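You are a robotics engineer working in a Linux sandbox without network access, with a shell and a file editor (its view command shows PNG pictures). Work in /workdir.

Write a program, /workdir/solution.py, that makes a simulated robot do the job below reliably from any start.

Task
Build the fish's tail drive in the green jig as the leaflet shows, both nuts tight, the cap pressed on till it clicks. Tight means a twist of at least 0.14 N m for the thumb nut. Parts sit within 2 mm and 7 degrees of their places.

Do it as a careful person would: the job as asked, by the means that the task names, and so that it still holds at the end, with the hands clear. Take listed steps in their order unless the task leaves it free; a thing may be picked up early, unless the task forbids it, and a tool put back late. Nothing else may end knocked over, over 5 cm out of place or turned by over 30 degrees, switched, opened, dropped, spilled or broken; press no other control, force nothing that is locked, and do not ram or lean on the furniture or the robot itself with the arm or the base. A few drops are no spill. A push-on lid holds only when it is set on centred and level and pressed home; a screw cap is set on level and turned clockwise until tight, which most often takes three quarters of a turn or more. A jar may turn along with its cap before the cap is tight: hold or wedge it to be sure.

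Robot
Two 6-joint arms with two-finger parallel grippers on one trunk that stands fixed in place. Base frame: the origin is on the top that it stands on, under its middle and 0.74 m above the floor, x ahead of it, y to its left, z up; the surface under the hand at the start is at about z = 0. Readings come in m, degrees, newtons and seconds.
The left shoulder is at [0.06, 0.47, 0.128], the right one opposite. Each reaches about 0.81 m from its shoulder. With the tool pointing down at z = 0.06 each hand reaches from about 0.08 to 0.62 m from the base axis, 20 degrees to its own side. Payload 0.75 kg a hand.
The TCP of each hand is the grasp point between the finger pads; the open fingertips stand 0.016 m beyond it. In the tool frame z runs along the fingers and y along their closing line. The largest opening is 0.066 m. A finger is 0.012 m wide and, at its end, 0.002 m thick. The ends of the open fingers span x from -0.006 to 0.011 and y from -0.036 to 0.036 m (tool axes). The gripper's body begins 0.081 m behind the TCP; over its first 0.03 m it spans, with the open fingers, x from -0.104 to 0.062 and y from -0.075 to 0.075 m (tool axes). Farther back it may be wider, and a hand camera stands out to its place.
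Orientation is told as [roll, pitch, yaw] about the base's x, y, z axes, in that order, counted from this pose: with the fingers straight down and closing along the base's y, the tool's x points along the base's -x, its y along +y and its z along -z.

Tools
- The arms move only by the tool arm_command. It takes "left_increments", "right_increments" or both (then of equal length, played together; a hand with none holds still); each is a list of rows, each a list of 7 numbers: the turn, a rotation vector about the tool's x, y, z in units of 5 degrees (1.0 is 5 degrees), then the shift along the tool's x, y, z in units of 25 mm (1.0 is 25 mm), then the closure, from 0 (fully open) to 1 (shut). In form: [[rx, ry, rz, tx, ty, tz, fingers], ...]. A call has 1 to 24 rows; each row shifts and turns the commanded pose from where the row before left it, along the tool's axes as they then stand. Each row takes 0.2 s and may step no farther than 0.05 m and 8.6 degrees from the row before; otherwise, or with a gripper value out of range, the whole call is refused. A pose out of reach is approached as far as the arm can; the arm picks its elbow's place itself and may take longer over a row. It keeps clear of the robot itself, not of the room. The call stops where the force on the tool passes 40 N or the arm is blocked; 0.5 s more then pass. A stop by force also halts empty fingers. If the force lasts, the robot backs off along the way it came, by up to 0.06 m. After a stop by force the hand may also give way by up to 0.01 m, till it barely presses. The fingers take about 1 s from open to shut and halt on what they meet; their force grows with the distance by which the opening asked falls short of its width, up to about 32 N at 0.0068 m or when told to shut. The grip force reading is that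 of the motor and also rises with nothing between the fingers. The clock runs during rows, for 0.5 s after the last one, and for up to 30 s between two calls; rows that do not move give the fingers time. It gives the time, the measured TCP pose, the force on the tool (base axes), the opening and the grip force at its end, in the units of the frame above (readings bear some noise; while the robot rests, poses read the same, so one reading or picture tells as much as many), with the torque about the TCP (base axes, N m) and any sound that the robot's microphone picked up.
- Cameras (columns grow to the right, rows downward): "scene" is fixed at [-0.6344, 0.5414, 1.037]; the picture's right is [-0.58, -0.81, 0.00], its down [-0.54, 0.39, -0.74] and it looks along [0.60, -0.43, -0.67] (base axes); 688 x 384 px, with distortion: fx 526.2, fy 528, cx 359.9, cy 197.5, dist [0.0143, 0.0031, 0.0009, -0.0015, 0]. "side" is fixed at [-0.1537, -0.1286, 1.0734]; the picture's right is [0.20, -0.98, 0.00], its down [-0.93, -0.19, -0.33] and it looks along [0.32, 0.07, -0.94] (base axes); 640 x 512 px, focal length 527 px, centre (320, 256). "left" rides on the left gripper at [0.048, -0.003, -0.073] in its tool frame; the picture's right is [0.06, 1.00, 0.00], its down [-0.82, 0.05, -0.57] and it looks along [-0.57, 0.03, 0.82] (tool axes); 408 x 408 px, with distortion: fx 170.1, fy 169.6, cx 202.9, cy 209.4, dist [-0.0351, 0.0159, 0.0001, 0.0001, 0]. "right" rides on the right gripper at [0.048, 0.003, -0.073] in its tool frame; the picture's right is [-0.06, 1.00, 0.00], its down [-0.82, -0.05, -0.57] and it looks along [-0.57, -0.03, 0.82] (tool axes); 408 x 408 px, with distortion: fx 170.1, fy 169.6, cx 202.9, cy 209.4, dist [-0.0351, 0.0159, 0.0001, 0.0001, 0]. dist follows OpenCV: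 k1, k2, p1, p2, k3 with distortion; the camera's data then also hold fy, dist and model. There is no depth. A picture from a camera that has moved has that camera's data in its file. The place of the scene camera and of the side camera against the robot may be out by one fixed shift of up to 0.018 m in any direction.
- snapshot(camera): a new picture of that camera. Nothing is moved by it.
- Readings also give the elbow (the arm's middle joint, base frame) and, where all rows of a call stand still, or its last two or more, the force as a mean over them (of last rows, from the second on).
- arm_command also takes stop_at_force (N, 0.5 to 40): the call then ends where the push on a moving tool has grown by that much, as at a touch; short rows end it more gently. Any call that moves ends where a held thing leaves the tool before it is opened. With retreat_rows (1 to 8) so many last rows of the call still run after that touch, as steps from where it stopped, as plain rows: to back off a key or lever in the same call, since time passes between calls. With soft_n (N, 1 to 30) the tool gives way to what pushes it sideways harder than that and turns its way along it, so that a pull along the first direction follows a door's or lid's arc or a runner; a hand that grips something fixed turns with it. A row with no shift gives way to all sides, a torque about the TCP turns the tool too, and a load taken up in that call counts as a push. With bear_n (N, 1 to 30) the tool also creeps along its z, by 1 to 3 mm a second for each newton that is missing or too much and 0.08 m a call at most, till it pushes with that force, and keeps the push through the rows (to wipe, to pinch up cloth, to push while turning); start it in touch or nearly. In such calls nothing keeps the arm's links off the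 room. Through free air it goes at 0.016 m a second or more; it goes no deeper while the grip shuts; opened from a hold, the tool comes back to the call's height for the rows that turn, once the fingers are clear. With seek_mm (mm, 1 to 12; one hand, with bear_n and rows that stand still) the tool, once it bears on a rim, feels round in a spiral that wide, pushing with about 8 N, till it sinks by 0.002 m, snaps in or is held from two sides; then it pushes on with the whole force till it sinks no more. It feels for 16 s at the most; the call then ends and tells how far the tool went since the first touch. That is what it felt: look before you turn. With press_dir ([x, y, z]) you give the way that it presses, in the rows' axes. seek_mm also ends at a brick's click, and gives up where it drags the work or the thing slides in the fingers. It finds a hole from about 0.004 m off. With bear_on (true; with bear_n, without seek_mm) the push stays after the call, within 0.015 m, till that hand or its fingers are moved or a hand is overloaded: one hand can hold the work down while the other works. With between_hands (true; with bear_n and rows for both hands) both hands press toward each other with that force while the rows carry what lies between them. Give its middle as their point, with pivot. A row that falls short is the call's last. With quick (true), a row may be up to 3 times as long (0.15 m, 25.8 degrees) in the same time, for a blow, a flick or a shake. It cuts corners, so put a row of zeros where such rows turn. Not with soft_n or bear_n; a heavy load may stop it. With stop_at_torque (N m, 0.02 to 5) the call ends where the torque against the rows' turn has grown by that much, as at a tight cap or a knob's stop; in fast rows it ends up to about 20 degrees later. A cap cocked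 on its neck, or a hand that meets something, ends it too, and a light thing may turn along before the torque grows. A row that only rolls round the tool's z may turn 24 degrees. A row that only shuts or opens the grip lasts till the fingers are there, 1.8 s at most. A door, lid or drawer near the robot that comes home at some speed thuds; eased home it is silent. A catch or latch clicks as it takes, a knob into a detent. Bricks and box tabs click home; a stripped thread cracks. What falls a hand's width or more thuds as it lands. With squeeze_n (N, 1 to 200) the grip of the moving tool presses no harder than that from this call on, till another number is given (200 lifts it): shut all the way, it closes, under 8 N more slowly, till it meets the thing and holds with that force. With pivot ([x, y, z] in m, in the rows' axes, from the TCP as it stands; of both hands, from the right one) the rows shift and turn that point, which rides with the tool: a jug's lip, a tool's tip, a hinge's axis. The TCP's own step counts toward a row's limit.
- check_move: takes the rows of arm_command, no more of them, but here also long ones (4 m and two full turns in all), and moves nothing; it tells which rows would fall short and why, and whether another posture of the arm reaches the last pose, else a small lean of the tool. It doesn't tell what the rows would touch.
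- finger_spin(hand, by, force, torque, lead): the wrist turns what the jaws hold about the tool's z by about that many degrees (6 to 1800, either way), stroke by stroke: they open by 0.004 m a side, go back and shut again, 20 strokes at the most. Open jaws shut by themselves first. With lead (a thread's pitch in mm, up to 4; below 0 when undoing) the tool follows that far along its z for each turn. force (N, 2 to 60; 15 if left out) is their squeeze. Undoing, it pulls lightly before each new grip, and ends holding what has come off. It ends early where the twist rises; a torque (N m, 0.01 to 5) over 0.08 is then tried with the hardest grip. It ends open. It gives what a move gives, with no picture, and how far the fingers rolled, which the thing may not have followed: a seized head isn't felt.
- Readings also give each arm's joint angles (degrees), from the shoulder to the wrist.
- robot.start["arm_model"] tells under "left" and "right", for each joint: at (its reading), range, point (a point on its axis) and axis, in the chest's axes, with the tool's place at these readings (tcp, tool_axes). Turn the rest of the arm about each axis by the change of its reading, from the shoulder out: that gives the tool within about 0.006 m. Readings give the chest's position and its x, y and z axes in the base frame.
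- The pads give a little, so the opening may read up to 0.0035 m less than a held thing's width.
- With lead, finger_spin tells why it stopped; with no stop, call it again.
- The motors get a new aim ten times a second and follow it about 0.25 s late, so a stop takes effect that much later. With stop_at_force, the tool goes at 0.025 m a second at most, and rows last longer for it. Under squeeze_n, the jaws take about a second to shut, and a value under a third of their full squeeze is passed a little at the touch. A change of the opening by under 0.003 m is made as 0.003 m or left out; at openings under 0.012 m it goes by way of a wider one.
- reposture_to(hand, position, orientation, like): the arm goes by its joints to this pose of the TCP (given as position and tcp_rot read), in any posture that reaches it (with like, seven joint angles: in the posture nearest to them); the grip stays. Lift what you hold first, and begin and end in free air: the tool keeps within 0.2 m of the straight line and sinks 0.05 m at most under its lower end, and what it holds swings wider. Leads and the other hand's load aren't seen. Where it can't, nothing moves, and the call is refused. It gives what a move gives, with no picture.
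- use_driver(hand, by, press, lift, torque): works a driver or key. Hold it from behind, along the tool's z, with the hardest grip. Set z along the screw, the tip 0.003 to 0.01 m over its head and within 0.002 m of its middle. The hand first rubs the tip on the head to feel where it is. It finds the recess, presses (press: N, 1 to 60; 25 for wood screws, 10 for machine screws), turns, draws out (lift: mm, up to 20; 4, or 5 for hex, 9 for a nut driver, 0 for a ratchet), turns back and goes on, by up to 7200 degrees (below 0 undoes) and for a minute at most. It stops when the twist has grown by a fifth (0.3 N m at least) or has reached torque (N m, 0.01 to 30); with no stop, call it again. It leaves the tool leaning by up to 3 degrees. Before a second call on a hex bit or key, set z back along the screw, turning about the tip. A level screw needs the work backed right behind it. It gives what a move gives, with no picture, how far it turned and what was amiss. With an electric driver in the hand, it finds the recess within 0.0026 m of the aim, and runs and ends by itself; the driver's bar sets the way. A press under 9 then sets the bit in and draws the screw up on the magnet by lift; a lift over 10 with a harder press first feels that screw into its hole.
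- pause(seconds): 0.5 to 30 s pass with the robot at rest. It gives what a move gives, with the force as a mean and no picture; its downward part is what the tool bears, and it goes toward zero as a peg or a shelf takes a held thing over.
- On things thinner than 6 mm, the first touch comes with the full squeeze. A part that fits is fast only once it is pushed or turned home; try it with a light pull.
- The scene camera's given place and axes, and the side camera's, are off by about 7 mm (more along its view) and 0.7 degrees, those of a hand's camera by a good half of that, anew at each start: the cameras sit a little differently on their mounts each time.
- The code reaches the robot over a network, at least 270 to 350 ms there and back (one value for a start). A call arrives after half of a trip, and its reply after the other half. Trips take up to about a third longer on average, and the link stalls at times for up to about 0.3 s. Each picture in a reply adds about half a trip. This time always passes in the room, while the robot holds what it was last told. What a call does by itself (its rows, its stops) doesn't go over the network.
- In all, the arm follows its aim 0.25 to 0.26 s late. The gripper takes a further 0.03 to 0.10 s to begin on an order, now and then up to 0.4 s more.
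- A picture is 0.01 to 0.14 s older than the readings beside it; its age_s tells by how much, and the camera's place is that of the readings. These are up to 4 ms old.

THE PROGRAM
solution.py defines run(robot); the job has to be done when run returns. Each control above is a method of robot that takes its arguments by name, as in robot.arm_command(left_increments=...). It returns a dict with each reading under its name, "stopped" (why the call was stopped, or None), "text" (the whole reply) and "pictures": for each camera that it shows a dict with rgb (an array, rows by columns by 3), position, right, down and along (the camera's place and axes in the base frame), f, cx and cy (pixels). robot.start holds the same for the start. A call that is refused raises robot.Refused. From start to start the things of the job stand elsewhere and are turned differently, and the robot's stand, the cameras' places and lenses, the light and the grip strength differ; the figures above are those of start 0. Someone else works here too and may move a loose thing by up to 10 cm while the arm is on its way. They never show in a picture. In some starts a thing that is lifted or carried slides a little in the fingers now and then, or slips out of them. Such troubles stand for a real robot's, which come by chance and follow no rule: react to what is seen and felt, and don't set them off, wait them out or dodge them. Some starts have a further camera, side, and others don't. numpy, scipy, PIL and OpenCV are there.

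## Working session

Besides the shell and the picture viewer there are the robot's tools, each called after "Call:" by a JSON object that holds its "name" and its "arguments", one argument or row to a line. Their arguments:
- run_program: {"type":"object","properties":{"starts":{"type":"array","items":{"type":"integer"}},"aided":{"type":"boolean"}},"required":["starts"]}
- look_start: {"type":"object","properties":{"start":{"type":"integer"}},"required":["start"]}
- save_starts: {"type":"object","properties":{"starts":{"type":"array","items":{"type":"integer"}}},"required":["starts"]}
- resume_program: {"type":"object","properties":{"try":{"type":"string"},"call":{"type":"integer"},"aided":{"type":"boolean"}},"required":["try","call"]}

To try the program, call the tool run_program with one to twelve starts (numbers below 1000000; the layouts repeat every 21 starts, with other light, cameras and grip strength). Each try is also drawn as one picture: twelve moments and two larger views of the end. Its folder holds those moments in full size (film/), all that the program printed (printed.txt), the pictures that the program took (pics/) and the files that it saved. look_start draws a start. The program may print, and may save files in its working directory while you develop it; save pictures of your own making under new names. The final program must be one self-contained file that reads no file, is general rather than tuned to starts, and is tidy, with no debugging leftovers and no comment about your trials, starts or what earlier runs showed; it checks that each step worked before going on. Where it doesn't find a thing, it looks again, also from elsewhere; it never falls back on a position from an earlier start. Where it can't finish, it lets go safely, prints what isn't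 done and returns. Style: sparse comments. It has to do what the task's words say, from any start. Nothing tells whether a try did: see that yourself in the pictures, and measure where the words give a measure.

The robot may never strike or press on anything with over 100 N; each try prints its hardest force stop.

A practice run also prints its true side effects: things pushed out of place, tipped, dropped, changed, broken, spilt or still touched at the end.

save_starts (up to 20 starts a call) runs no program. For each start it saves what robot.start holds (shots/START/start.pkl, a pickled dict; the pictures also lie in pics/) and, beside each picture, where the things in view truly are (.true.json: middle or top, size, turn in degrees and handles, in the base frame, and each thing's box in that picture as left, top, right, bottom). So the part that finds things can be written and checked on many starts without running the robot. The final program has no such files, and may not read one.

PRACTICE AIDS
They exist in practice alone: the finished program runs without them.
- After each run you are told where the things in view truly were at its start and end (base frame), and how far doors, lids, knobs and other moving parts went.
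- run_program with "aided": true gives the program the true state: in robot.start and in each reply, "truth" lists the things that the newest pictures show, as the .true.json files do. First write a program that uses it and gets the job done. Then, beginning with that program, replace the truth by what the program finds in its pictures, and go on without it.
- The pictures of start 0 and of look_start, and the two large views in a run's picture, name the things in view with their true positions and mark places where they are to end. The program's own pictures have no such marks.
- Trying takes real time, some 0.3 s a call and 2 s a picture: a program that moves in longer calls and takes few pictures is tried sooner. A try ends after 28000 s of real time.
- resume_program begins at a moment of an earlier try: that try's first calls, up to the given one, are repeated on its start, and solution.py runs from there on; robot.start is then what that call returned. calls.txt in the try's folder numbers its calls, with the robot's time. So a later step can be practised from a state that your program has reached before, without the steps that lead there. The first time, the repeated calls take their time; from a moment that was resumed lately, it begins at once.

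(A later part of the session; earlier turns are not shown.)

```bash
cd /workdir; cat src/d_fit.py src/e_search.py
```

```text
# ---------------------------------------------------------------- rendering and model fitting

class View:
    """An undistorted picture."""

    def __init__(self, picture, blur=0.7):
        self.f, self.cx, self.cy = (float(picture[k]) for k in ('f', 'cx', 'cy'))
        rgb = np.asarray(picture['rgb'])[:, :, :3].astype(np.float32)
        self.h, self.w = rgb.shape[:2]
        ideal = np.array([[self.f, 0, self.cx], [0, self.f, self.cy], [0, 0, 1]])
        real = ideal.copy()
        real[1, 1] = picture.get('fy', self.f)
        maps = cv2.initUndistortRectifyMap(real, np.asarray(picture.get('dist', np.zeros(5)), float), None,
                                           ideal, (self.w, self.h), cv2.CV_32FC1)
        self.rgb = cv2.remap(rgb, *maps, cv2.INTER_CUBIC, borderMode=cv2.BORDER_REPLICATE)
        axes = np.array([picture['right'], picture['down'], picture['along']], float).T
        u, _, vt = np.linalg.svd(axes)
        self.given = pose(u @ vt, picture['position'])
        self.blur, self.maps = blur, {}

    def project(self, points):
        points = np.asarray(points, float)
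        return points[..., :2] / np.maximum(points[..., 2:], 1e-3) * self.f + [self.cx, self.cy]

    def ray(self, u, v):
        return np.array([(u - self.cx) / self.f, (v - self.cy) / self.f, 1.0])

    def window(self, points, margin):
        points = points[points[:, 2] > 0.01]
        if not len(points):
            return None
        uv = self.project(points)
        x0, y0 = np.maximum(np.floor(uv.min(0) - margin), 0).astype(int)
        x1, y1 = np.minimum(np.ceil(uv.max(0) + margin), [self.w, self.h]).astype(int)
        return (x0, y0, x1 - x0, y1 - y0) if min(x1 - x0, y1 - y0) > 4 else None


def spread(counts):
    owner = np.repeat(np.arange(len(counts)), counts)
    return owner, np.arange(len(owner)) - np.repeat(np.cumsum(counts) - counts, counts)


def raster(view, quads, window, fine):
    """Index of the nearest quad (0 for none, else index + 1) and inverse depth, at `fine` samples a pixel."""
    w, h = int(window[2] * fine), int(window[3] * fine)
    step = 1 / (fine * view.f)
    x0 = (window[0] - 0.5 - view.cx) / view.f + step / 2
    y0 = (window[1] - 0.5 - view.cy) / view.f + step / 2
    normal = np.cross(quads[:, 2] - quads[:, 0], quads[:, 3] - quads[:, 1])
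    offset = (normal * quads[:, 0]).sum(1)
    shown = np.flatnonzero((offset < -1e-13) & (quads[:, :, 2].max(1) > 0.005))
    q, plane = quads[shown], normal[shown] / offset[shown, None]
    rows = (q[:, :, 1] / np.maximum(q[:, :, 2], 1e-6) - y0) / step
    behind = q[:, :, 2].min(1) < 0.001
    top = np.where(behind, 0, np.ceil(rows.min(1)).clip(0, h)).astype(int)
    end = np.where(behind, h, (np.floor(rows.max(1)) + 1).clip(0, h)).astype(int)
    face, row = spread(np.maximum(end - top, 0))
    row += top[face]
    y = y0 + row * step
    edges = np.cross(np.roll(q, -1, 1), q)[face]
    a, rest = edges[:, :, 0], edges[:, :, 1] * y[:, None] + edges[:, :, 2]
    a = np.where(np.abs(a) < 1e-20, 1e-20, a)
    bound = np.where(np.abs(edges).sum(2) > 0, (-rest / a - x0) / step, -1.0)
    left = np.ceil(np.where(a > 0, bound, -1).max(1)).clip(0, w).astype(int)
    right = (np.floor(np.where(a < 0, bound, w).min(1)) + 1).clip(0, w).astype(int)
    counts = np.maximum(right - left, 0)
    near = plane[face, 0] * (x0 + left * step) + plane[face, 1] * y + plane[face, 2]
    start = (np.clip(near * 2 ** 24, 0, 2 ** 40).astype(np.int64) << 14) + shown[face] + 1
    slope = np.clip(plane[face, 0] * step * 2 ** 24, -2 ** 30, 2 ** 30).astype(np.int64) << 14
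    buffer = np.zeros(w * h, np.int64)
    for some in np.array_split(np.arange(len(counts)), counts.sum() // 100000 + 1):
        span, run = spread(counts[some])
        np.maximum.at(buffer, (row[some] * w + left[some])[span] + run, start[some][span] + slope[some][span] * run)
    buffer = buffer.reshape(h, w)
    return (buffer & 0x3FFF).astype(np.int32), (buffer >> 14).astype(np.float32) / 2 ** 24


def smooth(image, sigma):
    if sigma < 0.2:
        return image
    return cv2.GaussianBlur(image, (0, 0), sigma, borderType=cv2.BORDER_REPLICATE).reshape(image.shape)


class Match:
    """Compares the edges of rendered bodies, each a (mesh, pose in the camera), with a picture."""

    def __init__(self, view, bodies, window, scale=1, fine=3):
        self.view, self.bodies, self.scale, self.fine = view, bodies, scale, fine
        x0, y0 = window[:2]
        self.w, self.h = w, h = max(window[2] // scale, 1), max(window[3] // scale, 1)
        self.window = (x0, y0, w * scale, h * scale)
        quads = np.concatenate([apply(T, mesh.faces) for mesh, T in bodies])
        index, self.nearness = raster(view, quads, self.window, fine / scale + 1e-9)
        starts = np.cumsum([1] + [len(mesh.faces) for mesh, _ in bodies])
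        self.alike = np.concatenate([[0]] + [mesh.alike + k for (mesh, _), k in zip(bodies, starts)]).astype(np.int32)
        self.index = self.alike[index]
        self.owner = np.r_[-1, np.repeat(np.arange(len(bodies)), [len(mesh.faces) for mesh, _ in bodies])]
        self.shading = sparse.block_diag([np.zeros((1, 1))] + [m.shading for m, _ in bodies], 'csr', np.float32)
        self.picture = cv2.resize(view.rgb[y0:y0 + h * scale, x0:x0 + w * scale], (w, h),
                                  interpolation=cv2.INTER_AREA)
        self.sigma = np.hypot(view.blur / scale, 0.5)
        self.edges = self.find_edges()
        marks = np.zeros(h * w, np.uint8)
        for edge in self.edges:
            marks[edge[0]] = 1
        self.used = np.flatnonzero(cv2.dilate(marks.reshape(h, w), np.ones((5, 5), np.uint8)))
        self.solve_colours()

    def find_edges(self):
        found = []
        for axis, (dy, dx) in enumerate(((0, 1), (1, 0))):
            rows, cols = self.index.shape
            y, x = np.nonzero(self.index[:rows - dy, :cols - dx] != self.index[dy:, dx:])
            a, b = self.index[y, x], self.index[y + dy, x + dx]
            na, nb = self.nearness[y, x], self.nearness[y + dy, x + dx]
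            owner = self.owner[np.where(na > nb, a, b)]
            u = (x + 0.5 + dx / 2) * self.scale / self.fine + self.window[0] - 0.5
            v = (y + 0.5 + dy / 2) * self.scale / self.fine + self.window[1] - 0.5
            cell = y // self.fine * self.w + x // self.fine
            across = (x + dx) // self.fine + (y + dy) // self.fine * self.w
            found.append((cell, across, a, b, owner, (u - self.view.cx) / self.view.f,
                          (v - self.view.cy) / self.view.f, np.maximum(na, nb), axis))
        return found

    def band_pass(self, image, sigma):
        low = smooth(image, sigma)
        return (low - smooth(low, 1.6)).reshape(self.w * self.h, -1)[self.used]

    def coverage(self):
        n = self.fine
        by_pixel = self.index.reshape(self.h, n, self.w, n).transpose(0, 2, 1, 3).ravel()
        return sparse.csr_matrix((np.full(len(by_pixel), 1 / n ** 2, np.float32), by_pixel,
                                  np.arange(0, len(by_pixel) + 1, n * n)), (self.w * self.h, len(self.owner)))

    def solve_colours(self):
        self.seen = self.band_pass(self.picture, 0.5)
        self.colours = np.zeros((len(self.owner), 3), np.float32)
        self.error, self.weight, self.noise = self.seen, np.ones(len(self.used), np.float32), 1.0
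        terms = (self.coverage() @ self.shading).tocsc()
        present = np.flatnonzero(np.diff(terms.indptr))
        if not len(present) or len(self.used) < 20:
            return
        basis = np.hstack([self.band_pass(terms[:, some].toarray(order='C').reshape(self.h, self.w, -1), self.sigma)
                           for some in np.array_split(present, len(present) // 16 + 1)])
        for _ in range(3):
            weighted = basis.T * self.weight
            solution = np.linalg.solve(weighted @ basis + 0.01 * np.eye(len(present)), weighted @ self.seen)
            self.error = self.seen - basis @ solution.astype(np.float32)
            power = (self.error ** 2).mean(1)
            self.noise = max(float(np.sqrt(np.median(power))) * 1.3, 0.15)
            local = np.zeros(self.h * self.w, np.float32)
            local[self.used] = power
            local = smooth(local.reshape(self.h, self.w), 1.2).ravel()[self.used]
            self.weight = 1 / (1 + local / (2 * self.noise) ** 2)
        self.colours = (self.shading[:, present] @ solution).astype(np.float32)

    def slopes(self, body):
        """Change of the band-passed rendering with a twist of that body in the camera frame."""
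        total = np.zeros((self.h * self.w, 18), np.float32)
        for cell, across, a, b, owner, x, y, near, axis in self.edges:
            k = np.flatnonzero(owner == body)
            x, y, near, zero = x[k], y[k], near[k], np.zeros(len(k))
            flow = ([near, zero, -x * near, -x * y, 1 + x * x, -y] if axis == 0 else
                    [zero, near, -y * near, -1 - y * y, x * y, x])
            jump = (self.colours[a[k]] - self.colours[b[k]]) * (self.view.f / self.scale / self.fine / 2)
            change = (jump[:, :, None] * np.stack(flow, 1)[:, None, :]).reshape(-1, 18).astype(np.float32)
            both = sparse.csc_matrix((np.ones(2 * len(k), np.float32), np.c_[cell[k], across[k]].ravel(),
                                      np.arange(0, 2 * len(k) + 1, 2)), (self.h * self.w, len(k)))
            total += both @ change
        return self.band_pass(total.reshape(self.h, self.w, 18), self.sigma).reshape(-1, 6)

    def gain(self):
        """Edge energy that the rendering explains."""
        return float((self.seen ** 2).sum() - (self.error ** 2).sum())

    def lead(self, other):
        """From 1, if the picture sides with this rendering wherever the two differ, down to -1."""
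        difference = np.zeros((self.h * self.w, 3), np.float32)
        difference[self.used] += self.seen - self.error
        difference[other.used] -= other.seen - other.error
        return (self.gain() - other.gain()) / float((difference ** 2).sum() + 1)

    def share(self, body):
        """Part of the edge energy along that body's edges that the rendering explains."""
        near = np.zeros(self.h * self.w, np.float32)
        for edge in self.edges:
            near[edge[0][edge[4] == body]] = 1
        near = cv2.dilate(near.reshape(self.h, self.w), np.ones((3, 3), np.uint8)).ravel()[self.used]
        return float(1 - (near @ (self.error ** 2).sum(1) + 1) / (near @ (self.seen ** 2).sum(1) + 1))


class Shot:
    """A view and the meshes in it, of which the first few set the window."""

    def __init__(self, view, meshes, framed, limit=None):
        self.view, self.meshes, self.framed, self.limit, self.last = view, meshes, framed, limit, None

    def poses(self, x):
        """The meshes' poses in the camera for these values of the unknowns."""
        raise NotImplementedError

    def match(self, x, scale=1, window=None):
        placed = self.poses(x)
        window = window or self.frame(x, scale)
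        if window is None:
            return None
        fine = 4 if window[2] * window[3] < 12000 * scale ** 2 else 3
        return Match(self.view, list(zip(self.meshes, placed)), window, scale, fine)

    def frame(self, x, scale=1):
        placed = self.poses(x)
        points = np.concatenate([apply(placed[i], self.meshes[i].points) for i in range(self.framed)])
        window = self.view.window(points, 5 * scale + 2)
        if window and self.limit:
            x0, y0 = np.maximum(window[:2], self.limit[:2])
            x1, y1 = np.minimum(np.add(window[:2], window[2:]), np.add(self.limit[:2], self.limit[2:]))
            window = (x0, y0, x1 - x0, y1 - y0) if min(x1 - x0, y1 - y0) > 4 else None
        return window

    def equations(self, x, scale):
        self.last = match = self.match(x, scale)
        if match is None or len(match.used) < 20:
            return 0.0, 0.0
        placed = self.poses(x)
        moved = [self.poses(x + 1e-6 * e) for e in np.eye(len(x))]
        J = np.zeros((3 * len(match.used), len(x)), np.float32)
        for body, T in enumerate(placed):
            D = np.array([m[body] @ inv(T) - np.eye(4) for m in moved]) / 1e-6
            chain = np.stack([D[:, 0, 3], D[:, 1, 3], D[:, 2, 3], D[:, 2, 1], D[:, 0, 2], D[:, 1, 0]])
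            if np.abs(chain).max() > 1e-4:
                J += match.slopes(body) @ chain.astype(np.float32)
        # Neighbouring pixels and the three colours are far from independent.
        weighted = J.T * (np.repeat(match.weight, 3) / (match.noise ** 2 * 40))
        return (weighted @ J).astype(float), (weighted @ match.error.ravel()).astype(float)


def fit(shots, sigma, start=None, scales=(2, 1), rounds=8):
    """Gauss-Newton for unknowns with a prior of zero and the given spread; gives them and their information."""
    sigma = np.asarray(sigma, float)
    prior = np.diag(sigma ** -2.0) if sigma.ndim == 1 else np.linalg.inv(sigma)
    x = np.zeros(len(sigma)) if start is None else np.array(start, float)
    H = np.zeros_like(prior)
    for scale in scales:
        for _ in range(rounds):
            parts = [shot.equations(x, scale) for shot in shots]
            H = sum(p[0] for p in parts) + np.zeros_like(prior)
            step = np.linalg.solve(H + prior, sum(p[1] for p in parts) - prior @ x)
            x = x + 1.2 * step
            if step @ (H + prior) @ step < (0.5 if scale == scales[-1] else 3.0):
                break
    return x, H


# ---------------------------------------------------------------- search by colour

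# Limits of warmth, greenness and lightness against the table; each rises over its first and falls over its last pair.
PAINTS = {
    'green': ((-0.3, -0.2, 0.25, 0.4), (0.08, 0.2, 8, 9), (-9, -8, 8, 9)),
    'grey': ((0.04, 0.1, 0.26, 0.36), (-0.14, -0.1, 0.02, 0.05), (-2.4, -2.0, -0.15, 0.0)),
    'white': ((0.1, 0.2, 0.4, 0.5), (-0.08, -0.05, 0.06, 0.09), (-0.9, -0.45, 8, 9)),
    'steel': ((0.02, 0.08, 0.35, 0.5), (-0.14, -0.1, 0.04, 0.08), (-1.6, -1.2, 8, 9)),
    'red': ((0.2, 0.45, 8, 9), (-9, -8, -0.22, -0.1), (-9, -8, 8, 9)),
    'blue': ((-9, -8, -0.35, -0.12), (-9, -8, 0.03, 0.08), (-9, -8, 8, 9)),
    'brass': ((0.25, 0.55, 8, 9), (0.06, 0.14, 8, 9), (-9, -8, 8, 9)),
    'wood': ((0.3, 0.5, 1.0, 1.25), (-0.07, -0.02, 0.09, 0.14), (-9, -8, 8, 9)),
    'table': ((-0.16, -0.08, 0.07, 0.12), (-0.08, -0.04, 0.04, 0.08), (-1.1, -0.7, 8, 9)),
    'orange': ((0.65, 0.95, 8, 9), (-0.3, -0.22, 8, 9), (-9, -8, 8, 9)),
}
GLOSSY = ('steel', 'brass', 'orange')


def tones(rgb):
    r, g, b = np.moveaxis(np.log(np.maximum(rgb, 0) + 8), -1, 0)
    return np.stack([r - b, g - (r + b) / 2, g], -1)


def table_tone(views):
    """The commonest pale tone on the working area."""
    samples = []
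    for view in views:
        v, u = np.mgrid[4:view.h:4, 4:view.w:4].reshape(2, -1)
        rays = np.c_[(u - view.cx) / view.f, (v - view.cy) / view.f, np.ones(len(u))] @ view.pose[:3, :3].T
        spot = view.pose[:3, 3] - rays * view.pose[2, 3] / np.minimum(rays[:, 2:], -1e-3)
        tone = tones(smooth(view.rgb, 1.5)[v, u])
        samples.append(tone[(np.abs(spot[:, 0] - 0.18) < 0.18) & (np.abs(spot[:, 1]) < 0.42)
                            & (tone[:, 2] > 4.1) & (tone[:, 0] < 0.12) & (np.abs(tone[:, 1] - 0.03) < 0.08)])
    samples = np.concatenate(samples)
    middle = np.median(samples, 0)
    for _ in range(3):
        middle = np.median(samples[np.abs(samples[:, 0] - middle[0]) < 0.04], 0)
    return middle


def paint_map(view, paint):
    if paint not in view.maps:
        tone = tones(smooth(view.rgb, 0.6)) - view.table
        found = np.prod([np.interp(tone[..., i], limits, (0, 1, 1, 0)) for i, limits in enumerate(PAINTS[paint])], 0)
        if paint in GLOSSY:
            found = np.maximum(found, (view.rgb[..., 0] > 238) & (tone[..., 2] > 0.2))
        view.maps[paint] = found.astype(np.float32)
    return view.maps[paint]


class Plan:
    """A view turned to look straight down, so that a level at the given height is true to scale."""

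    def __init__(self, view, centre, height, reach, step):
        self.step, self.height, self.size = step, height, int(2 * reach / step) + 1
        self.corner = np.array([centre[0] - reach, centre[1] + reach])
        eye = view.pose[:3, 3]
        self.camera = inv(pose(np.diag([1.0, -1.0, -1.0]), eye))
        self.f = (eye[2] - height) / step
        self.cx, self.cy = (eye[0] - self.corner[0]) / step, (self.corner[1] - eye[1]) / step
        v, u = np.mgrid[:self.size, :self.size]
        local = apply(inv(view.pose), self.place(u, v))
        self.lookup = np.where(local[..., 2:] > 0.01, view.project(local), -9).clip(-9, 9999).astype(np.float32)
        self.view, self.maps = view, {}
        self.valid = self.warp(view.free)

    def place(self, u, v):
        return np.stack([self.corner[0] + u * self.step, self.corner[1] - v * self.step, 0 * u + self.height], -1)

    def warp(self, image):
        return cv2.remap(image, self.lookup, None, cv2.INTER_LINEAR)

    def paint(self, paint):
        if paint not in self.maps:
            self.maps[paint] = self.warp(paint_map(self.view, paint) * self.view.free)
        return self.maps[paint]

    def score(self, mesh, T, reach):
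        """Best likeness of the mesh's coloured outline when slid by up to reach, and the pose there."""
        local = apply(self.camera @ T, mesh.points)
        uv = local[:, :2] / np.maximum(local[:, 2:], 0.02) * self.f + [self.cx, self.cy]
        n = int(reach / self.step) + 1
        (x0, y0), (x1, y1) = np.maximum(uv.min(0) - 4, n).astype(int), np.minimum(uv.max(0) + 5, self.size - n).astype(int)
        if min(x1 - x0, y1 - y0) < 4:
            return -1.0, T
        index, _ = raster(self, apply(self.camera @ T, mesh.faces), (x0, y0, x1 - x0, y1 - y0), 1)
        cut = np.s_[y0 - n:y1 + n, x0 - n:x1 + n]
        total = weights = 0
        for paint in np.unique(mesh.paints):
            inside = np.r_[False, mesh.paints == paint][index].astype(np.float32)
            if paint not in PAINTS or inside.sum() < 3:
                continue
            around = cv2.dilate(inside, np.ones((7, 7), np.uint8)) - inside
            (a, seen_a), (b, seen_b) = ([cv2.matchTemplate(image[cut], mask, cv2.TM_CCORR) / (mask.sum() + 1e-3)
                                         for image in (self.paint(paint), self.valid)] for mask in (inside, around))
            weight = inside.sum() ** 0.25
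            total = total + weight * (a / np.maximum(seen_a, 0.7) - b / np.maximum(seen_b, 0.3))
            weights += weight
        if not weights:
            return -1.0, T
        _, best, _, (u, v) = cv2.minMaxLoc(total / weights)
        return best, shift((u - n) * self.step, (n - v) * self.step) @ T


def search(view, mesh, guess, reach, sweep):
    """Slides the mesh within reach and turns it within the sweep; gives (score, pose) of its best few places."""
    size = norm(mesh.high[:2] - mesh.low[:2])
    step = max(size / 70, 0.6 * norm(view.pose[:3, 3] - guess[:3, 3]) / view.f)
    points = apply(guess, mesh.points)
    height = np.median(points[:, 2]) if size < 0.06 else points[:, 2].min() + 0.005
    eye = view.pose[:3, 3]
    shadow = eye + (points - eye) * (eye[2] - height) / np.maximum(eye[2] - points[:, 2:], 0.03)
    span = min(np.linalg.norm(shadow[:, :2] - guess[:2, 3], axis=1).max() * 1.3, 0.35)
    plan = Plan(view, guess[:2, 3], height, span + 2 * reach + 8 * step, step)
    count = int(np.ceil(sweep / (12 * DEG)))
    turns = (np.arange(count) - (count - 1) / 2) * sweep / count if count else [0.0]
    tried = sorted((plan.score(mesh, guess @ flat(0, 0, 0, a), reach) for a in turns), key=lambda t: -t[0])
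    found = []
    for score, T in tried:
        if len(found) < 2 and all(abs(wrap(yaw_of(T) - yaw_of(other))) > 40 * DEG for _, other in found):
            for angle in (6 * DEG, 3 * DEG, 1.5 * DEG) if count else (0.0,):
                score, T = max((plan.score(mesh, T @ flat(0, 0, 0, a), 4 * step) for a in {0.0, angle, -angle}),
                               key=lambda t: t[0])
            found.append((score, T))
    return sorted(found, key=lambda t: -t[0])


def painted(view, meshes):
    """The view reduced to the meshes' paints; fits to it converge from far off."""
    plain = copy.copy(view)
    plain.rgb = np.zeros_like(view.rgb)
    for i, paint in enumerate(sorted({p for mesh in meshes for p in mesh.paints.tolist()} & set(PAINTS))):
        plain.rgb[..., i % 3] += 100 * paint_map(view, paint) * view.free
    return plain
```

```bash
cd /workdir; cat src/h_sight.py src/i_space.py src/j_survey.py
```

```text
# ---------------------------------------------------------------- sight

def doubt(across, height, tilt, yaw):
    return np.array([across * MM, across * MM, height * MM, tilt * DEG, tilt * DEG, yaw * DEG])


class Body:
    """Meshes that move as one. Its pose is in the base frame, in the body that it sits on, or in the hand.

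    One picture tells depth badly, so a fit may also take it for nearer or farther than it is, by about `depth`.
    """

    def __init__(self, members, pose, sigma=None, held=False, on=None, depth=1.2 * MM):
        self.members = members if isinstance(members, list) else [(members, np.eye(4))]
        self.pose, self.sigma, self.held, self.on, self.depth = pose, sigma, held, on, depth


def look(arm):
    view = View(arm.rig.ask('snapshot', camera=arm.hand)['pictures'][arm.hand])
    view.arm, view.q, view.gap = arm, arm.q, arm.gap
    return register(view)


def register(view):
    """Gives the view what is known by now of its arm and camera."""
    arm = view.arm
    view.tool = arm.true(view.q)
    view.pose, view.blur = view.tool @ arm.mount, arm.blur
    if arm.table is not getattr(view, 'table', None):
        view.table, view.maps = arm.table, {}
    quads = np.concatenate([apply(T, mesh.faces) for mesh, T in zip(FINGERS, finger_poses(arm.mount, view.gap))])
    index, _ = raster(view, quads, (0, 0, view.w, view.h), 1)
    view.free = cv2.erode((index == 0).astype(np.float32), np.ones((5, 5), np.uint8))
    return view


def finger_poses(mount, gap):
    return [inv(mount) @ shift(y=side * gap / 2) for side in (1, -1)]


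class FingerShot(Shot):
    """The fingers, as seen by a camera that sits a little off its given place."""

    def __init__(self, view):
        super().__init__(view, FINGERS, 2, (0, 130, view.w, 270))

    def mount(self, x):
        return shift(*x[:3]) @ self.view.arm.mount @ pose(turn(x[3:]))

    def poses(self, x):
        return finger_poses(self.mount(x), self.view.gap)


def calibrate_camera(arm, views):
    """Finds how the camera sits, and how sharp it is, from the fingers in its pictures."""
    def likeness(x):
        return np.mean([match.share(0) + match.share(1) for match in (shot.match(x) for shot in shots)])

    shots, sigma = [FingerShot(view) for view in views], doubt(3, 5, 0.35, 0.35)
    x = max((fit([shot], sigma, None, (16, 11, 7, 4, 2))[0] for shot in shots), key=likeness)
    x = fit(shots, sigma, x, (2, 1))[0]
    scores = {}
    for blur in (0.5, 0.75, 1.0, 1.3, 1.7):
        for view in views:
            view.blur = blur
        scores[blur] = likeness(x)
    arm.mount, arm.blur = shots[0].mount(x), max(scores, key=scores.get)


class Sighting(Shot):
    """Fits bodies, and the tool's own small error, to a view. Only the first `framed` bodies set the window."""

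    def __init__(self, view, bodies, framed=1, tool=doubt(0.7, 0.7, 0.2, 0.2), coarse=(), scales=(2, 1), start=None):
        self.bodies, self.firsts = bodies, np.cumsum([0] + [len(body.members) for body in bodies])
        super().__init__(view, [mesh for body in bodies for mesh, _ in body.members] + FINGERS, self.firsts[framed])
        loose = [body for body in bodies if body.sigma is not None]
        self.slots = [7 + 7 * loose.index(body) if body in loose else None for body in bodies]
        spreads = [tool, [1.5 * MM]] + [s for body in loose for s in (body.sigma, [body.depth])]
        self.prior = block_diag(*(s if np.ndim(s) == 2 else np.diag(np.square(s)) for s in spreads))
        self.x, self.H = np.zeros(len(self.prior)), None
        if start is not None:
            self.x[7:13] = untwist(inv(bodies[0].pose) @ start)
        if coarse:
            self.view = painted(view, self.meshes[:self.framed])
            self.refine(coarse)
            self.view = view
        self.refine(scales)

    def refine(self, scales):
        self.x, self.H = fit([self], self.prior, self.x, scales)

    def placed(self, k, x=None):
        x = self.x if x is None else x
        body, slot = self.bodies[k], self.slots[k]
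        T = body.pose @ twist(x[slot:slot + 6]) if slot else body.pose.copy()
        return self.placed(self.bodies.index(body.on), x) @ T if body.on else T

    def poses(self, x):
        mount = self.view.arm.mount
        eyes = inv(self.view.tool @ twist(x[:6]) @ mount), inv(mount)
        frames = [eyes[body.held] @ self.placed(k, x) for k, body in enumerate(self.bodies)]
        for T, slot in zip(frames, self.slots):
            if slot:
                T[:3, 3] *= 1 + x[slot + 6] / norm(T[:3, 3])
        return [T @ local for T, body in zip(frames, self.bodies) for _, local in body.members] \
            + finger_poses(mount, self.view.gap + x[6])

    def seen(self, k=0):
        """The body's pose as this arm would have it from here."""
        return self.view.tool @ inv(self.view.tool @ twist(self.x[:6])) @ self.placed(k)

    def share(self, k=0):
        return self.last.share(self.firsts[k]) if self.last else 0.0

    def tool_weight(self):
        """Whitens the error of the tool's pose as the picture alone tells it."""
        H = self.H + block_diag(np.zeros((6, 6)), np.linalg.inv(self.prior[6:, 6:]))
        H = H[:6, :6] - H[:6, 6:] @ np.linalg.solve(H[6:, 6:], H[6:, :6])
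        spread = np.linalg.inv(H / 4 + np.diag(doubt(50, 50, 10, 10) ** -2.0)) + np.diag(doubt(0.2, 0.2, 0.06, 0.06) ** 2)
        return np.linalg.inv(np.linalg.cholesky(spread))


def coarse_scales(view, body):
    mesh = body.members[0][0]
    where = (view.tool @ body.pose if body.held else body.pose)[:3, 3]
    size = norm(mesh.high - mesh.low) * view.f / norm(view.pose[:3, 3] - where)
    return sorted({int(np.clip(size / parts, 2, 12)) for parts in (18, 36)}, reverse=True)


class Calibration:
    """The arms' errors and the jig's pose, from all sightings of the jig."""

    def __init__(self, arms, jig):
        self.arms, self.first, self.jig = arms, jig, jig
        self.x, self.records = np.zeros(3 + 18 * len(arms)), {}
        self.sigma = np.r_[0.05, 0.05, 0.3, np.tile(ARM_ERRORS, len(arms))]
        self.spread = np.diag(self.sigma ** 2)

    def add(self, sighting, jig):
        """Takes a sighting in which the jig was held fixed at that pose."""
        view = sighting.view
        self.records[view.arm.hand, view.q.tobytes()] = \
            view.arm, view.q, inv(jig) @ view.tool @ twist(sighting.x[:6]), sighting.tool_weight()

    def slots(self, arm):
        return np.r_[:3, 3 + 18 * self.arms.index(arm) + np.arange(18)]

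    def in_jig(self, arm, q, x):
        return inv(self.first @ flat(x[0], x[1], 0, x[2])) @ arm.true(q, x[3:])

    def solve(self, rounds=3):
        for _ in range(rounds):
            H, g = np.diag(self.sigma ** -2.0), -self.x / self.sigma ** 2
            for arm, q, T, weight in self.records.values():
                slots = self.slots(arm)
                r, J = jacobian(lambda x: weight @ untwist(inv(T) @ self.in_jig(arm, q, x)), self.x[slots])
                trust = 1 / (1 + r @ r / 12)
                H[np.ix_(slots, slots)] += trust * J.T @ J
                g[slots] -= trust * J.T @ r
            self.spread = np.linalg.inv(H)
            self.x = self.x + self.spread @ g
        self.jig = self.first @ flat(self.x[0], self.x[1], 0, self.x[2])
        for arm in self.arms:
            arm.errors = self.x[self.slots(arm)[3:]]

    def tool_doubt(self, arm, q):
        """How far the tool may be from where it is reckoned, against the jig."""
        slots = self.slots(arm)
        T = self.in_jig(arm, q, self.x[slots])
        J = jacobian(lambda x: untwist(inv(T) @ self.in_jig(arm, q, x)), self.x[slots])[1]
        return np.hypot(np.sqrt(np.diag(J @ self.spread[np.ix_(slots, slots)] @ J.T)), doubt(0.4, 0.4, 0.15, 0.15))


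def blobs(view, paint, height):
    """Outlines on a level at that height of the patches of one paint."""
    mask = (paint_map(view, paint) * view.free > 0.5).astype(np.uint8)
    count, labels = cv2.connectedComponents(cv2.morphologyEx(mask, cv2.MORPH_CLOSE, np.ones((3, 3), np.uint8)))
    v, u = np.nonzero(labels)
    rays = np.c_[(u - view.cx) / view.f, (v - view.cy) / view.f, np.ones(len(u))] @ view.pose[:3, :3].T
    fall = -rays[:, 2] / np.linalg.norm(rays, axis=1)
    depth = (view.pose[2, 3] - height) / np.maximum(-rays[:, 2], 1e-3)
    spots, areas = view.pose[:2, 3] + rays[:, :2] * depth[:, None], (depth / view.f) ** 2 / np.maximum(-rays[:, 2], 1e-3)
    order = np.argsort(labels[v, u], kind='stable')
    for k in np.split(order, np.flatnonzero(np.diff(labels[v, u][order])) + 1):
        if len(k) >= 4 and fall[k].mean() > 0.5:
            yield spots[k], areas[k].sum()


def visible(view, body):
    """The part of a body that lies in the picture and is not hidden by the fingers."""
    local = apply(inv(view.pose) @ body.pose, body.members[0][0].cloud)
    u, v = view.project(local).round().clip(-1, 9999).astype(int).T
    inside = (local[:, 2] > 0.02) & (u >= 0) & (v >= 0) & (u < view.w) & (v < view.h)
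    return view.free[v[inside], u[inside]].sum() / len(local)


# ---------------------------------------------------------------- free space

FLOOR = 0.068
# Rails, hand camera, rear bracket and wrist, as corners in the tool frame.
HAND = [(-32, -77, -112, 32, 77, -79), (25, -15, -100, 63, 15, -62), (-106, -28, -170, -20, 28, -92),
        (-35, -35, -230, 35, 35, -110)]
FINGER = [(-4.5, 0, 8, 10, 5, 16), (-8, 0, -2, 12, 9.5, 8), (-13, 0, -16, 15, 16, -2), (-21, 0, -38, 19, 26, -16),
          (-26, 4, -84, 28, 26, -38)]


def box_distance(points, low, high):
    outside = np.maximum(np.maximum(low[:, None] - points, points - high[:, None]), 0)
    return np.sqrt((outside ** 2).sum(2).min()) if len(points) else 1.0


def line_distance(points, a, b):
    along = np.clip((points - a) @ (b - a) / ((b - a) @ (b - a)), 0, 1)
    return np.sqrt(((points - a - along[:, None] * (b - a)) ** 2).sum(1).min())


class Space:
    """Clearance of one arm, with its jaws at some gap and what they hold, from a cloud of obstacles."""

    def __init__(self, arm, clouds, gap, load=None):
        self.arm, self.load = arm, load
        other = arm.rig.other(arm)
        T, _, joints = other.chain.links(other.q)
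        limbs = [np.linspace(a, b, 12) for a, b in zip(joints[1:], [*joints[2:], T[:3, 3]])]
        self.limbs = np.concatenate(limbs)
        self.points = np.concatenate(clouds)
        off_base = np.linalg.norm(self.points[:, :2] - arm.chain.base[:2], axis=1) > 0.08
        self.tall = self.points[(self.points[:, 2] > 0.08) & off_base]
        fingers = np.array(FINGER) * MM + np.array([0, 1, 0, 0, 1, 0]) * gap / 2
        boxes = np.concatenate([np.array(HAND) * MM, fingers, fingers[:, [0, 4, 2, 3, 1, 5]] * [1, -1, 1, 1, -1, 1]])
        self.low, self.high = boxes[:, :3], boxes[:, 3:]

    def alone(self):
        """The same with empty jaws, once the other arm is out of the way."""
        self.limbs, self.load = self.limbs[:1], None
        return self

    def clearance(self, q):
        T, _, joints = self.arm.chain.links(q + self.arm.errors[:6])
        local = apply(inv(T), self.points)
        near = local[(np.abs(local[:, :2]) < 0.16).all(1) & (local[:, 2] < 0.06)]
        gaps = [box_distance(near, self.low, self.high),
                box_distance(apply(inv(T), self.limbs), self.low, self.high) - 0.11,
                line_distance(self.tall, joints[1], joints[2]) - 0.055,
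                line_distance(self.tall, joints[2], joints[4]) - 0.035]
        if self.load:
            mesh, grip = self.load
            gaps.append(box_distance(apply(inv(grip), local), mesh.low[None], mesh.high[None]))
        return min(gaps)

    def lowest(self, T):
        ends = [apply(T, [[0, 0.04, TIP], [0, -0.04, TIP]])]
        if self.load:
            ends.append(apply(T @ self.load[1], self.load[0].points))
        return np.concatenate(ends)[:, 2].min()

    def passable(self, q0, q1, margin, floor):
        count = int(np.abs((q1 - q0) * [0.5, 0.5, 0.4, 0.2, 0.2, 0.12]).sum() / 0.015) + 1
        parts = (np.arange(count) + 1) / count
        return all(self.clearance(q) > margin and self.lowest(self.arm.true(q)) > floor
                   for q in (q0 + (q1 - q0) * part for part in parts[np.argsort(parts * 7.3 % 1)]))

    def route(self, q0, q1, margin=0.02):
        """Joint readings that lead from q0 to q1 round the obstacles, or None."""
        margin = min(margin, 0.85 * self.clearance(q0), 0.85 * self.clearance(q1))
        floor = min(FLOOR, *(self.lowest(self.arm.true(q)) for q in (q0, q1))) - 0.006
        if self.passable(q0, q1, margin, floor):
            return [q1]
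        weight = np.array([0.5, 0.4, 0.3, 0.2, 0.2, 0.06])
        random = np.random.default_rng(0)
        trees = [([q0], [-1]), ([q1], [-1])]
        for attempt in range(700):
            q = self.waypoint(q0, q1, random, min(1.0, 0.25 + attempt / 150))
            if q is None or self.clearance(q) < margin:
                continue
            joined = []
            for nodes, parents in trees:
                order = np.argsort([norm((q - node) * weight) for node in nodes])
                parent = next((k for k in order[:3] if self.passable(nodes[k], q, margin, floor)), None)
                if parent is not None:
                    nodes.append(q)
                    parents.append(parent)
                    joined.append(len(nodes) - 1)
            if len(joined) == 2:
                halves = []
                for (nodes, parents), k in zip(trees, joined):
                    halves.append([])
                    while k >= 0:
                        halves[-1].append(nodes[k])
                        k = parents[k]
                return self.shortened(halves[0][::-1] + halves[1][1:], margin, floor)
        return None

    def waypoint(self, q0, q1, random, stray):
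        part = random.choice([0.0, 1.0, random.random(), random.random()])
        q = q0 + (q1 - q0) * part
        q[5] += random.normal() * stray
        T = self.arm.true(q)
        place = T[:3, 3] + np.r_[random.normal(size=2) * 0.1 * stray, random.random() * 0.25 * stray ** 0.5]
        q = self.arm.joints(pointing_down(place, heading(T)), q)
        return q if q is not None and place[2] < 0.32 and q[2] > 0.2 and q[4] > 0.3 else None

    def shortened(self, path, margin, floor):
        kept = [0]
        while kept[-1] < len(path) - 1:
            kept.append(next(k for k in range(len(path) - 1, kept[-1], -1)
                             if k == kept[-1] + 1 or self.passable(path[kept[-1]], path[k], margin, floor)))
        return [path[k] for k in kept[1:]]

    def above(self, T):
        """That pose, lifted to the height for travel."""
        options = [shift(z=max(FLOOR - self.lowest(T), 0) + rise) @ T for rise in np.arange(0, 0.1, 0.01)]
        readings = [self.arm.joints(option) for option in options]
        gaps = np.array([-1 if q is None else min(self.clearance(q), 0.022) for q in readings])
        return options[np.argmax(gaps > gaps.max() - 0.002)]

    def rise(self):
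        arm = self.arm
        over = self.above(arm.tool)
        if over[2, 3] > arm.tool[2, 3] + 0.008:
            arm.straight(over)
        arm.sync()

    def go(self, goal, speed=0.15):
        """Up, across and down to a pose."""
        arm = self.arm
        over = self.above(goal)
        q1 = arm.joints(over)
        if q1 is None:
            raise Trouble(f'out of the {arm.hand} arm\'s reach')
        self.rise()
        path = self.route(arm.q, q1)
        if path is None:
            raise Trouble(f'no way for the {arm.hand} arm')
        for q in path:
            arm.follow([q], speed)
        if over[2, 3] > goal[2, 3] + MM:
            arm.straight(goal)


# ---------------------------------------------------------------- survey

# Places and headings, for the left arm, from which its half of the table is looked at.
STATIONS = [(0.22, 0.39, -90), (0.31, 0.30, -20), (0.22, 0.24, -90), (0.09, 0.22, -175), (0.20, 0.10, -110),
            (0.28, 0.12, 20)]
HIGH = 0.24


def kind(name):
    return name.split()[0]


class Table:
    """Knows where things are, and moves the arms among them."""

    def __init__(self, robot):
        self.rig = Rig(robot)
        self.arms = self.rig.arms
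        self.things = {'post': np.eye(4), **{f'foot {arm.hand}': shift(*arm.chain.base[:2]) for arm in self.arms}}
        self.views, self.calibration = [], None

    def side(self, arm):
        return np.sign(arm.chain.base[1])

    def space(self, arm, gap=None, without=()):
        clouds = [apply(T, MESH[kind(name)].cloud) for name, T in self.things.items()
                  if name not in without and not (arm.load and arm.load[0] == name)]
        load = arm.load and (MESH[kind(arm.load[0])], arm.load[1])
        return Space(arm, clouds, arm.gap if gap is None else gap, load)

    def park(self, arm):
        home = pointing_down(arm.chain.base + [0.2, 0, 0.13], 0)
        if norm(arm.tool[:3, 3] - home[:3, 3]) > 0.03:
            self.space(arm).go(home, 0.2)

    def use(self, arm):
        self.park(self.rig.other(arm))
        return arm

    def tour(self, arm):
        """Looks over the arm's half of the table, each time from other places."""
        stations, views = np.array(STATIONS), []
        for x, y, yaw in stations + (np.roll(stations, -1, 0) - stations) * (0.4 * arm.tours % 1):
            goal = pointing_down((x, self.side(arm) * y, HIGH), self.side(arm) * yaw * DEG)
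            q, space = arm.joints(goal), self.space(arm)
            if q is not None and space.clearance(q) > 0.015:
                space.go(goal, 0.2)
                views.append(look(arm))
        arm.tours += 1
        self.views += views
        return views

    def find_jig(self, view):
        mesh, best = MESH['jig'], None
        for spots, area in blobs(view, 'green', 0.01):
            if 0.005 < area < 0.025 and norm(spots.mean(0)) < 0.36:
                long = np.linalg.eigh(np.cov(spots.T))[1][:, 1]
                guess = flat(*spots.mean(0), 0, np.arctan2(long[1], long[0]))
                sighting = self.sight_jig(view, search(view, mesh, guess, 0.03, 60 * DEG)[0][1], doubt(15, 15, 3, 3))
                if sighting and (not best or sighting.share() > best.share()):
                    best = sighting
        return best

    def sight_jig(self, view, T, sigma):
        body = Body(MESH['jig'], T)
        if visible(view, body) < 0.45:
            return None
        sighting = Sighting(view, [body], tool=sigma, coarse=coarse_scales(view, body), scales=(3, 2, 1))
        return sighting if sighting.share() > 0.5 else None

    def calibrate_by(self, view):
        """Adds a view of the empty jig to the calibration."""
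        known = self.calibration
        sigma = known and known.tool_doubt(view.arm, view.q)
        if known and norm(sigma[3:]) < 1.5 * DEG:
            sighting = self.sight_jig(register(view), known.jig, 3 * sigma)
        else:
            sighting = self.find_jig(register(view))
        if sighting:
            jig = sighting.bodies[0].pose
            self.calibration = known = known or Calibration(self.arms, jig)
            known.add(sighting, jig @ flat(0, 0, 0, np.pi * (abs(wrap(yaw_of(jig) - yaw_of(known.jig))) > np.pi / 2)))
            known.solve()
            self.things['jig'] = known.jig
        return sighting

    def survey(self):
        for arm in self.arms:
            arm.sync()
            out = arm.tool[:2, 3] - arm.chain.base[:2]
            place = arm.chain.base[:2] + out * min(1, 0.45 / norm(out))
            self.space(arm).go(pointing_down((*place, HIGH), heading(arm.tool)))
        for arm in self.arms[::-1]:
            views = self.tour(self.use(arm))
            calibrate_camera(arm, views[:4])
            arm.table = table_tone([register(view) for view in views])
            for view in views[::-1]:
                self.calibrate_by(view)
        if not self.calibration:
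            raise Trouble('the jig is nowhere to be seen')

    def circle_jig(self, arm):
        """Close looks at the jig with the wrist turned many ways."""
        jig = self.things['jig'][:3, 3]
        toward = np.arctan2(*(jig - arm.chain.base)[1::-1])
        for angle, z in ((-140, 0.15), (-70, 0.11), (0, 0.14), (70, 0.11), (140, 0.15)):
            yaw = toward + angle * DEG
            goal = pointing_down(jig + spin(yaw) @ [0.01, 0, z], yaw)
            q, space = arm.joints(goal), self.space(arm)
            if q is not None and space.clearance(q) > 0.025:
                space.go(goal)
                self.views.append(look(arm))
                self.calibrate_by(self.views[-1])
```

```bash
cd /workdir; cat src/k_find.py src/l_plan.py
```

```text
# ---------------------------------------------------------------- finding things

CELL = 0.008
GRID = np.stack(np.meshgrid(np.arange(-0.45, 0.75, CELL), np.arange(-0.7, 0.7, CELL)), -1)
# Paint, height and area (mm) of its patch, the turn that leaves the part alike, and the least score; big ones first.
SIGNS = dict(chassis=('grey', 6, 8000, 360, 0.47), bridge=('grey', 16, 4000, 360, 0.42),
             arm=('white', 7, 1600, 180, 0.55), middle=('blue', 5, 800, 0, 0.42), crown=('white', 5, 620, 0, 0.58),
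             sector=('red', 8, 520, 360, 0.45), motor=('red', 9, 90, 360, 0.28), cap=('blue', 8, 210, 0, 0.5),
             nut=('brass', 10, 400, 0, 0.24))
SUPPORTS = dict(bridge='rest', fin='stand')
LOOSE = ['fin', 'chassis', 'bridge', 'arm', 'middle', 'crown', 'sector', 'motor', 'cap', 'nut 1', 'nut 2']


def printed_paper(view):
    light = tones(view.rgb)[..., 2]
    ink = smooth(np.abs(light - smooth(light, 2)) * view.free, 6)
    return paint_map(view, 'white') * np.minimum(ink / 0.025, 1)


def level_share(views, image_of, z):
    """For each cell of a level, the mean of what the views show there."""
    points = np.dstack([GRID, np.full(GRID.shape[:2], z)])
    found, seen = 0, 0.25
    for view in views:
        local = apply(inv(view.pose), points)
        lookup = np.where(local[..., 2:] > 0.03, view.project(local), -9).clip(-9, 9999).astype(np.float32)
        weight = np.minimum(1, 0.4 / np.linalg.norm(local, axis=2)) ** 3
        found += weight * cv2.remap(smooth(image_of(view), 1.5) * view.free, lookup, None, cv2.INTER_LINEAR)
        seen += weight * cv2.remap(view.free, lookup, None, cv2.INTER_LINEAR)
    return found / seen


def best_stand(layers):
    """Score and pose at which points, given as (map, points) for some levels, gather the most."""
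    best = (-9.0, None)
    for yaw in np.arange(0, np.pi, 3 * DEG):
        total = 0
        for image, points in layers:
            cells = np.round(points @ spin(yaw)[:2, :2].T / CELL).astype(int)
            n = np.abs(cells).max()
            kernel = np.zeros((2 * n + 1, 2 * n + 1), np.float32)
            np.add.at(kernel, (cells[:, 1] + n, cells[:, 0] + n), 1 / len(points))
            total = total + cv2.filter2D(image.astype(np.float32), -1, kernel, borderType=cv2.BORDER_CONSTANT)
        _, score, _, (u, v) = cv2.minMaxLoc(total)
        best = max(best, (score, flat(*GRID[v, u], 0, yaw)), key=lambda t: t[0])
    return best


def find_leaflet(views):
    def rows(y):
        return np.array([(x, k * y) for x in np.linspace(-0.2, 0.2, 21) for k in (-1, 1)])

    def bare(view):
        return paint_map(view, 'table')

    layers = [((level_share(views, printed_paper, z) - 2 * level_share(views, bare, z)) / 5, rows(0.096 - 0.362 * z))
              for z in (0.01, 0.05, 0.1, 0.16, 0.22)]
    return best_stand(layers + [(level_share(views, bare, 0), rows(0.106))])


def find_fin(views):
    layers = [(level_share(views, lambda view: paint_map(view, 'orange'), z + 0.012) / 6,
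               np.c_[np.linspace(-1, 1, 15) * (0.027 + 0.42 * z), np.zeros(15)]) for z in np.arange(0.04, 0.15, 0.02)]
    score, T = best_stand(layers)
    return score, shift(z=0.012) @ T


def masked(view, bodies):
    """The view without the places where these bodies, each a (mesh, pose), show."""
    quads = np.concatenate([apply(inv(view.pose) @ T, mesh.faces) for mesh, T in bodies])
    clear = (raster(view, quads, (0, 0, view.w, view.h), 1)[0] == 0).astype(np.float32)
    view = copy.copy(view)
    view.free = view.free * cv2.erode(clear, np.ones((3, 3), np.uint8))
    return view


def candidates(views, name):
    """Places on the table where that part seems to lie, as (score, pose), the likeliest first."""
    paint, height, usual, sweep, least = SIGNS[name]
    mesh, seeds = MESH[name], []
    size = norm(mesh.high[:2] - mesh.low[:2])
    for view in views:
        for spots, area in blobs(view, paint, height * MM):
            spot = spots.mean(0)
            if 0.25 < area / (usual * MM * MM) < 3.5 and -0.2 < spot[0] < 0.65 and abs(spot[1]) < 0.7:
                seeds.append((norm(np.r_[spot, 0] - view.pose[:3, 3]), spot, view))
    found = []
    for _, spot, view in sorted(seeds, key=lambda seed: seed[0]):
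        if all(norm(T[:2, 3] - spot) > 0.012 + size / 4 or score < least for score, T in found):
            guess = flat(*spot, 0.012 * (name in SUPPORTS), 0)
            score, T = search(view, mesh, guess, 0.008 + size / 3, sweep * DEG)[0]
            if score > 0.9 * least:
                found.append(confirm(views, name, T))
    return sorted((place for place in found if place[0] > least), key=lambda t: -t[0])


def confirm(views, name, T):
    """Mean score and pose of a part in the views that show that place best."""
    mesh, sweep = MESH[name], min(SIGNS[name][3], 24) * DEG
    weights = [max(visible(view, Body(mesh, T)) - 0.4, 0) * (0.3 / norm(view.pose[:3, 3] - T[:3, 3])) ** 3
               for view in views]
    votes = [(weights[k], *search(views[k], mesh, T, 0.012, sweep)[0])
             for k in np.argsort(weights)[::-1][:4] if weights[k] > 0.05]
    if not votes:
        return 0.0, T
    score = sum(weight * score for weight, score, _ in votes) / (sum(vote[0] for vote in votes) + 0.05)
    return score, max(votes, key=lambda vote: vote[0] * vote[1] ** 3)[2]


class Finder(Table):
    """Finds the leaflet and the parts."""

    def cleared(self, views, name):
        """The views without the other things that are known."""
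        bodies = [(MESH[kind(other)], T) for other, T in self.things.items() if other not in (name, SUPPORTS.get(name))]
        return [masked(register(view), bodies) for view in views]

    def find(self, name, views):
        views = self.cleared(views, name)
        if name == 'leaflet':
            found = [place for place in [find_leaflet(views)] if place[0] > 0.6]
        elif name == 'fin':
            found = [place for place in [find_fin(views)] if place[0] > 0.25]
        else:
            found = candidates(views, kind(name))
        twins = [T for other, T in self.things.items() if other != name and kind(other) == kind(name)]
        for _, T in found:
            if all(norm(T[:2, 3] - twin[:2, 3]) > 0.018 for twin in twins):
                self.note(name, T)
                return True
        return False

    def note(self, name, T):
        self.things[name] = T
        if name in SUPPORTS and T[2, 3] > 0.006:
            self.things[SUPPORTS[name]] = flat(*T[:2, 3], 0, yaw_of(T))

    def take_stock(self):
        self.survey()
        for name in ('leaflet', 'fin'):
            self.find(name, self.views)
        if 'leaflet' not in self.things:
            raise Trouble('the leaflet is nowhere to be seen')
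        for arm in self.arms:
            self.circle_jig(self.use(arm))
        for name in LOOSE:
            self.find(name, self.views)


# ---------------------------------------------------------------- grasps

PAD = 3.4 * MM


class Part:
    """How a part is held and where it goes, in mm and degrees.

    seat: x, y, z, turn in the chassis; tips: x, z of the fingertips in the part; entry: height over the seat at which
    it begins to slide on; over: how far something else reaches past that; ends: half its length, if it has to enter
    at both ends; alike: the turn that leaves it the same; jaws: how far they may be turned from across the chassis.
    """

    def __init__(self, seat, tips, width, entry, over=0, ends=0, alike=360, flats=True, jaws=90, teeth=0, pad=PAD):
        self.seat = flat(*np.array(seat[:3]) * MM, seat[3] * DEG)
        self.tips = np.array([tips[0], 0, tips[1]]) * MM
        self.width, self.entry, self.over, self.ends = np.array([width, entry, over, ends]) * MM
        self.alike, self.flats, self.jaws, self.teeth, self.pad = alike * DEG, flats, jaws * DEG, teeth, pad

    def hold(self, yaw, lean):
        """The tool's pose in the part."""
        tips = self.tips + 5 * MM * abs(np.sin(lean)) * UP
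        return pose(spin(yaw) @ DOWN @ turn([0, lean, 0]), tips) @ shift(-self.pad, 0, -TIP)


PARTS = {
    'chassis': Part((0, 0, 0, 0), (0, 2), 52, 5.5, ends=75),
    'crown': Part((-12.5, 0, 4, 0), (0, 7.5), 10.5, 12.2, alike=15, flats=False, jaws=35, teeth=28),
    'motor': Part((-40.9, 0, 4, 0), (-4.9, 3), 20, 7.7, ends=15),
    'middle': Part((7.5, 0, 11.7, 0), (0, 7.5), 10.5, 12, alike=15, flats=False, jaws=35, teeth=32),
    'sector': Part((34.5, 0, 19.3, 0), (0, 8), 12.6, 9.4, flats=False),
    'bridge': Part((0, 0, 28.9, 0), (0, 0), 24, 18, over=6, ends=71),
    'nut 1': Part((-71.1, 0, 40.8, 0), (0, 5), 21, 6.1, alike=15, flats=False, pad=0),
    'nut 2': Part((71.1, 0, 40.8, 0), (0, 5), 21, 6.1, alike=15, flats=False, pad=0),
    'arm': Part((34.5, 0, 37, 90), (0, 1.5), 16, 6.7, over=9, alike=180),
    'cap': Part((34.5, 0, 47, 0), (0, 4), 14, 6, alike=15, flats=False),
    'fin': Part((34.5, 0, 45.5, 90), (0, 88), 3, 14, ends=37, alike=180),
}
SWINGING = ('sector', 'arm', 'cap', 'fin')


def strain(space, T, spare=1):
    """How awkward that pose is for the arm; infinite where it will not do, with that much room to spare."""
    chain = space.arm.chain
    wrist = chain.wrist(T)
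    slack, out = chain.span - norm(wrist), norm(wrist[:2])
    q = space.arm.joints(T) if slack > 0.009 + 0.003 * spare and out > 0.15 + 0.005 * spare else None
    higher = None if q is None else space.arm.joints(shift(z=0.05) @ T, q)
    if higher is None or abs(q[5]) > (168 - 8 * spare) * DEG or chain.span - norm(wrist + 0.07 * UP) < 0.009 * spare:
        return np.inf
    clearance = min(space.clearance(q), space.clearance(higher), space.clearance((q + higher) / 2))
    if clearance < 0.0005 + 0.0025 * spare:
        return np.inf
    return (3 * max(1 - clearance / 0.02, 0) ** 2 + 3 * max(1 - slack / 0.07, 0) ** 2 + max(1 - (out - 0.155) / 0.04, 0)
            + 0.05 * q[5] ** 2 + 0.5 * out)


class Planner(Finder):
    """Chooses the arm and the grasp for each part."""

    def __init__(self, robot):
        super().__init__(robot)
        self.built, self.swing, self.spoilt, self.higher = {}, 0.0, [], 0.0
        self.origin, self.loosed, self.fin_home = None, None, None

    def nest(self, jig):
        """The chassis's place in the jig, with its motor end on the left of someone who reads the leaflet."""
        ahead = self.things['leaflet'][:3, 3] - jig[:3, 3]
        return jig @ flat(0, 0, 0.01, np.pi * (jig[:3, 0] @ np.cross(UP, ahead) > 0))

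    def place(self, name):
        """A part's seat in the chassis."""
        return PARTS[name].seat @ flat(0, 0, 0, self.swing * (name in SWINGING))

    def seat(self, name):
        return (self.things['chassis'] if self.built else self.nest(self.things['jig'])) @ self.place(name)

    def work_space(self, arm, name):
        return self.space(arm, PARTS[name].width + 0.012, ['jig', name, *self.built]).alone()

    def seating(self, space, name, hold, spare=1):
        """Strain and turn of the easiest way to set a part, held so, on its seat."""
        part, seat, options = PARTS[name], self.seat(name), [(np.inf, 0.0)]
        for yaw in np.arange(0, 359 * DEG, part.alike):
            T = seat @ flat(0, 0, 0, yaw) @ hold
            if abs(wrap(heading(T) - yaw_of(seat), np.pi)) <= part.jaws + (1 - spare) * 5 * DEG + 1e-6:
                options.append((strain(space, T, spare), yaw))
        return min(options)

    def opening(self, name):
        return min(max(PARTS[name].width + 0.02, 0.03), OPEN)

    def grasps(self, arm, name, lean):
        part, T = PARTS[name], self.things[name]
        here = self.space(arm, self.opening(name), [name, SUPPORTS.get(name)]).alone()
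        there, seating = self.work_space(arm, name), None
        for yaw in np.arange(0, 359, 180 if part.flats else 15) * DEG:
            hold = part.hold(yaw, lean)
            tried = sum(cost for other, bad, cost in self.spoilt
                        if other is arm and norm(untwist(inv(bad) @ T @ hold) * [9, 9, 9, 1, 1, 1]) < 0.11)
            cost = strain(here, T @ hold) + tried + (lean / (20 * DEG)) ** 2
            if cost < np.inf:
                if seating is None or part.alike > 90 * DEG:
                    seating = self.seating(there, name, hold)[0]
                yield cost + seating, arm, yaw, lean

    def plan(self, name):
        """Cost, arm, turn and lean of the best grasp."""
        options = [(np.inf, None, 0.0, 0.0)]
        for lean in np.array([0, 8, 16, 24, 32]) * DEG:
            if min(option[0] for option in options) > 0.5 + (lean / (20 * DEG)) ** 2:
                options += [grasp for arm in self.arms for way in {lean, -lean} for grasp in self.grasps(arm, name, way)]
        return min(options, key=lambda option: option[0])
```

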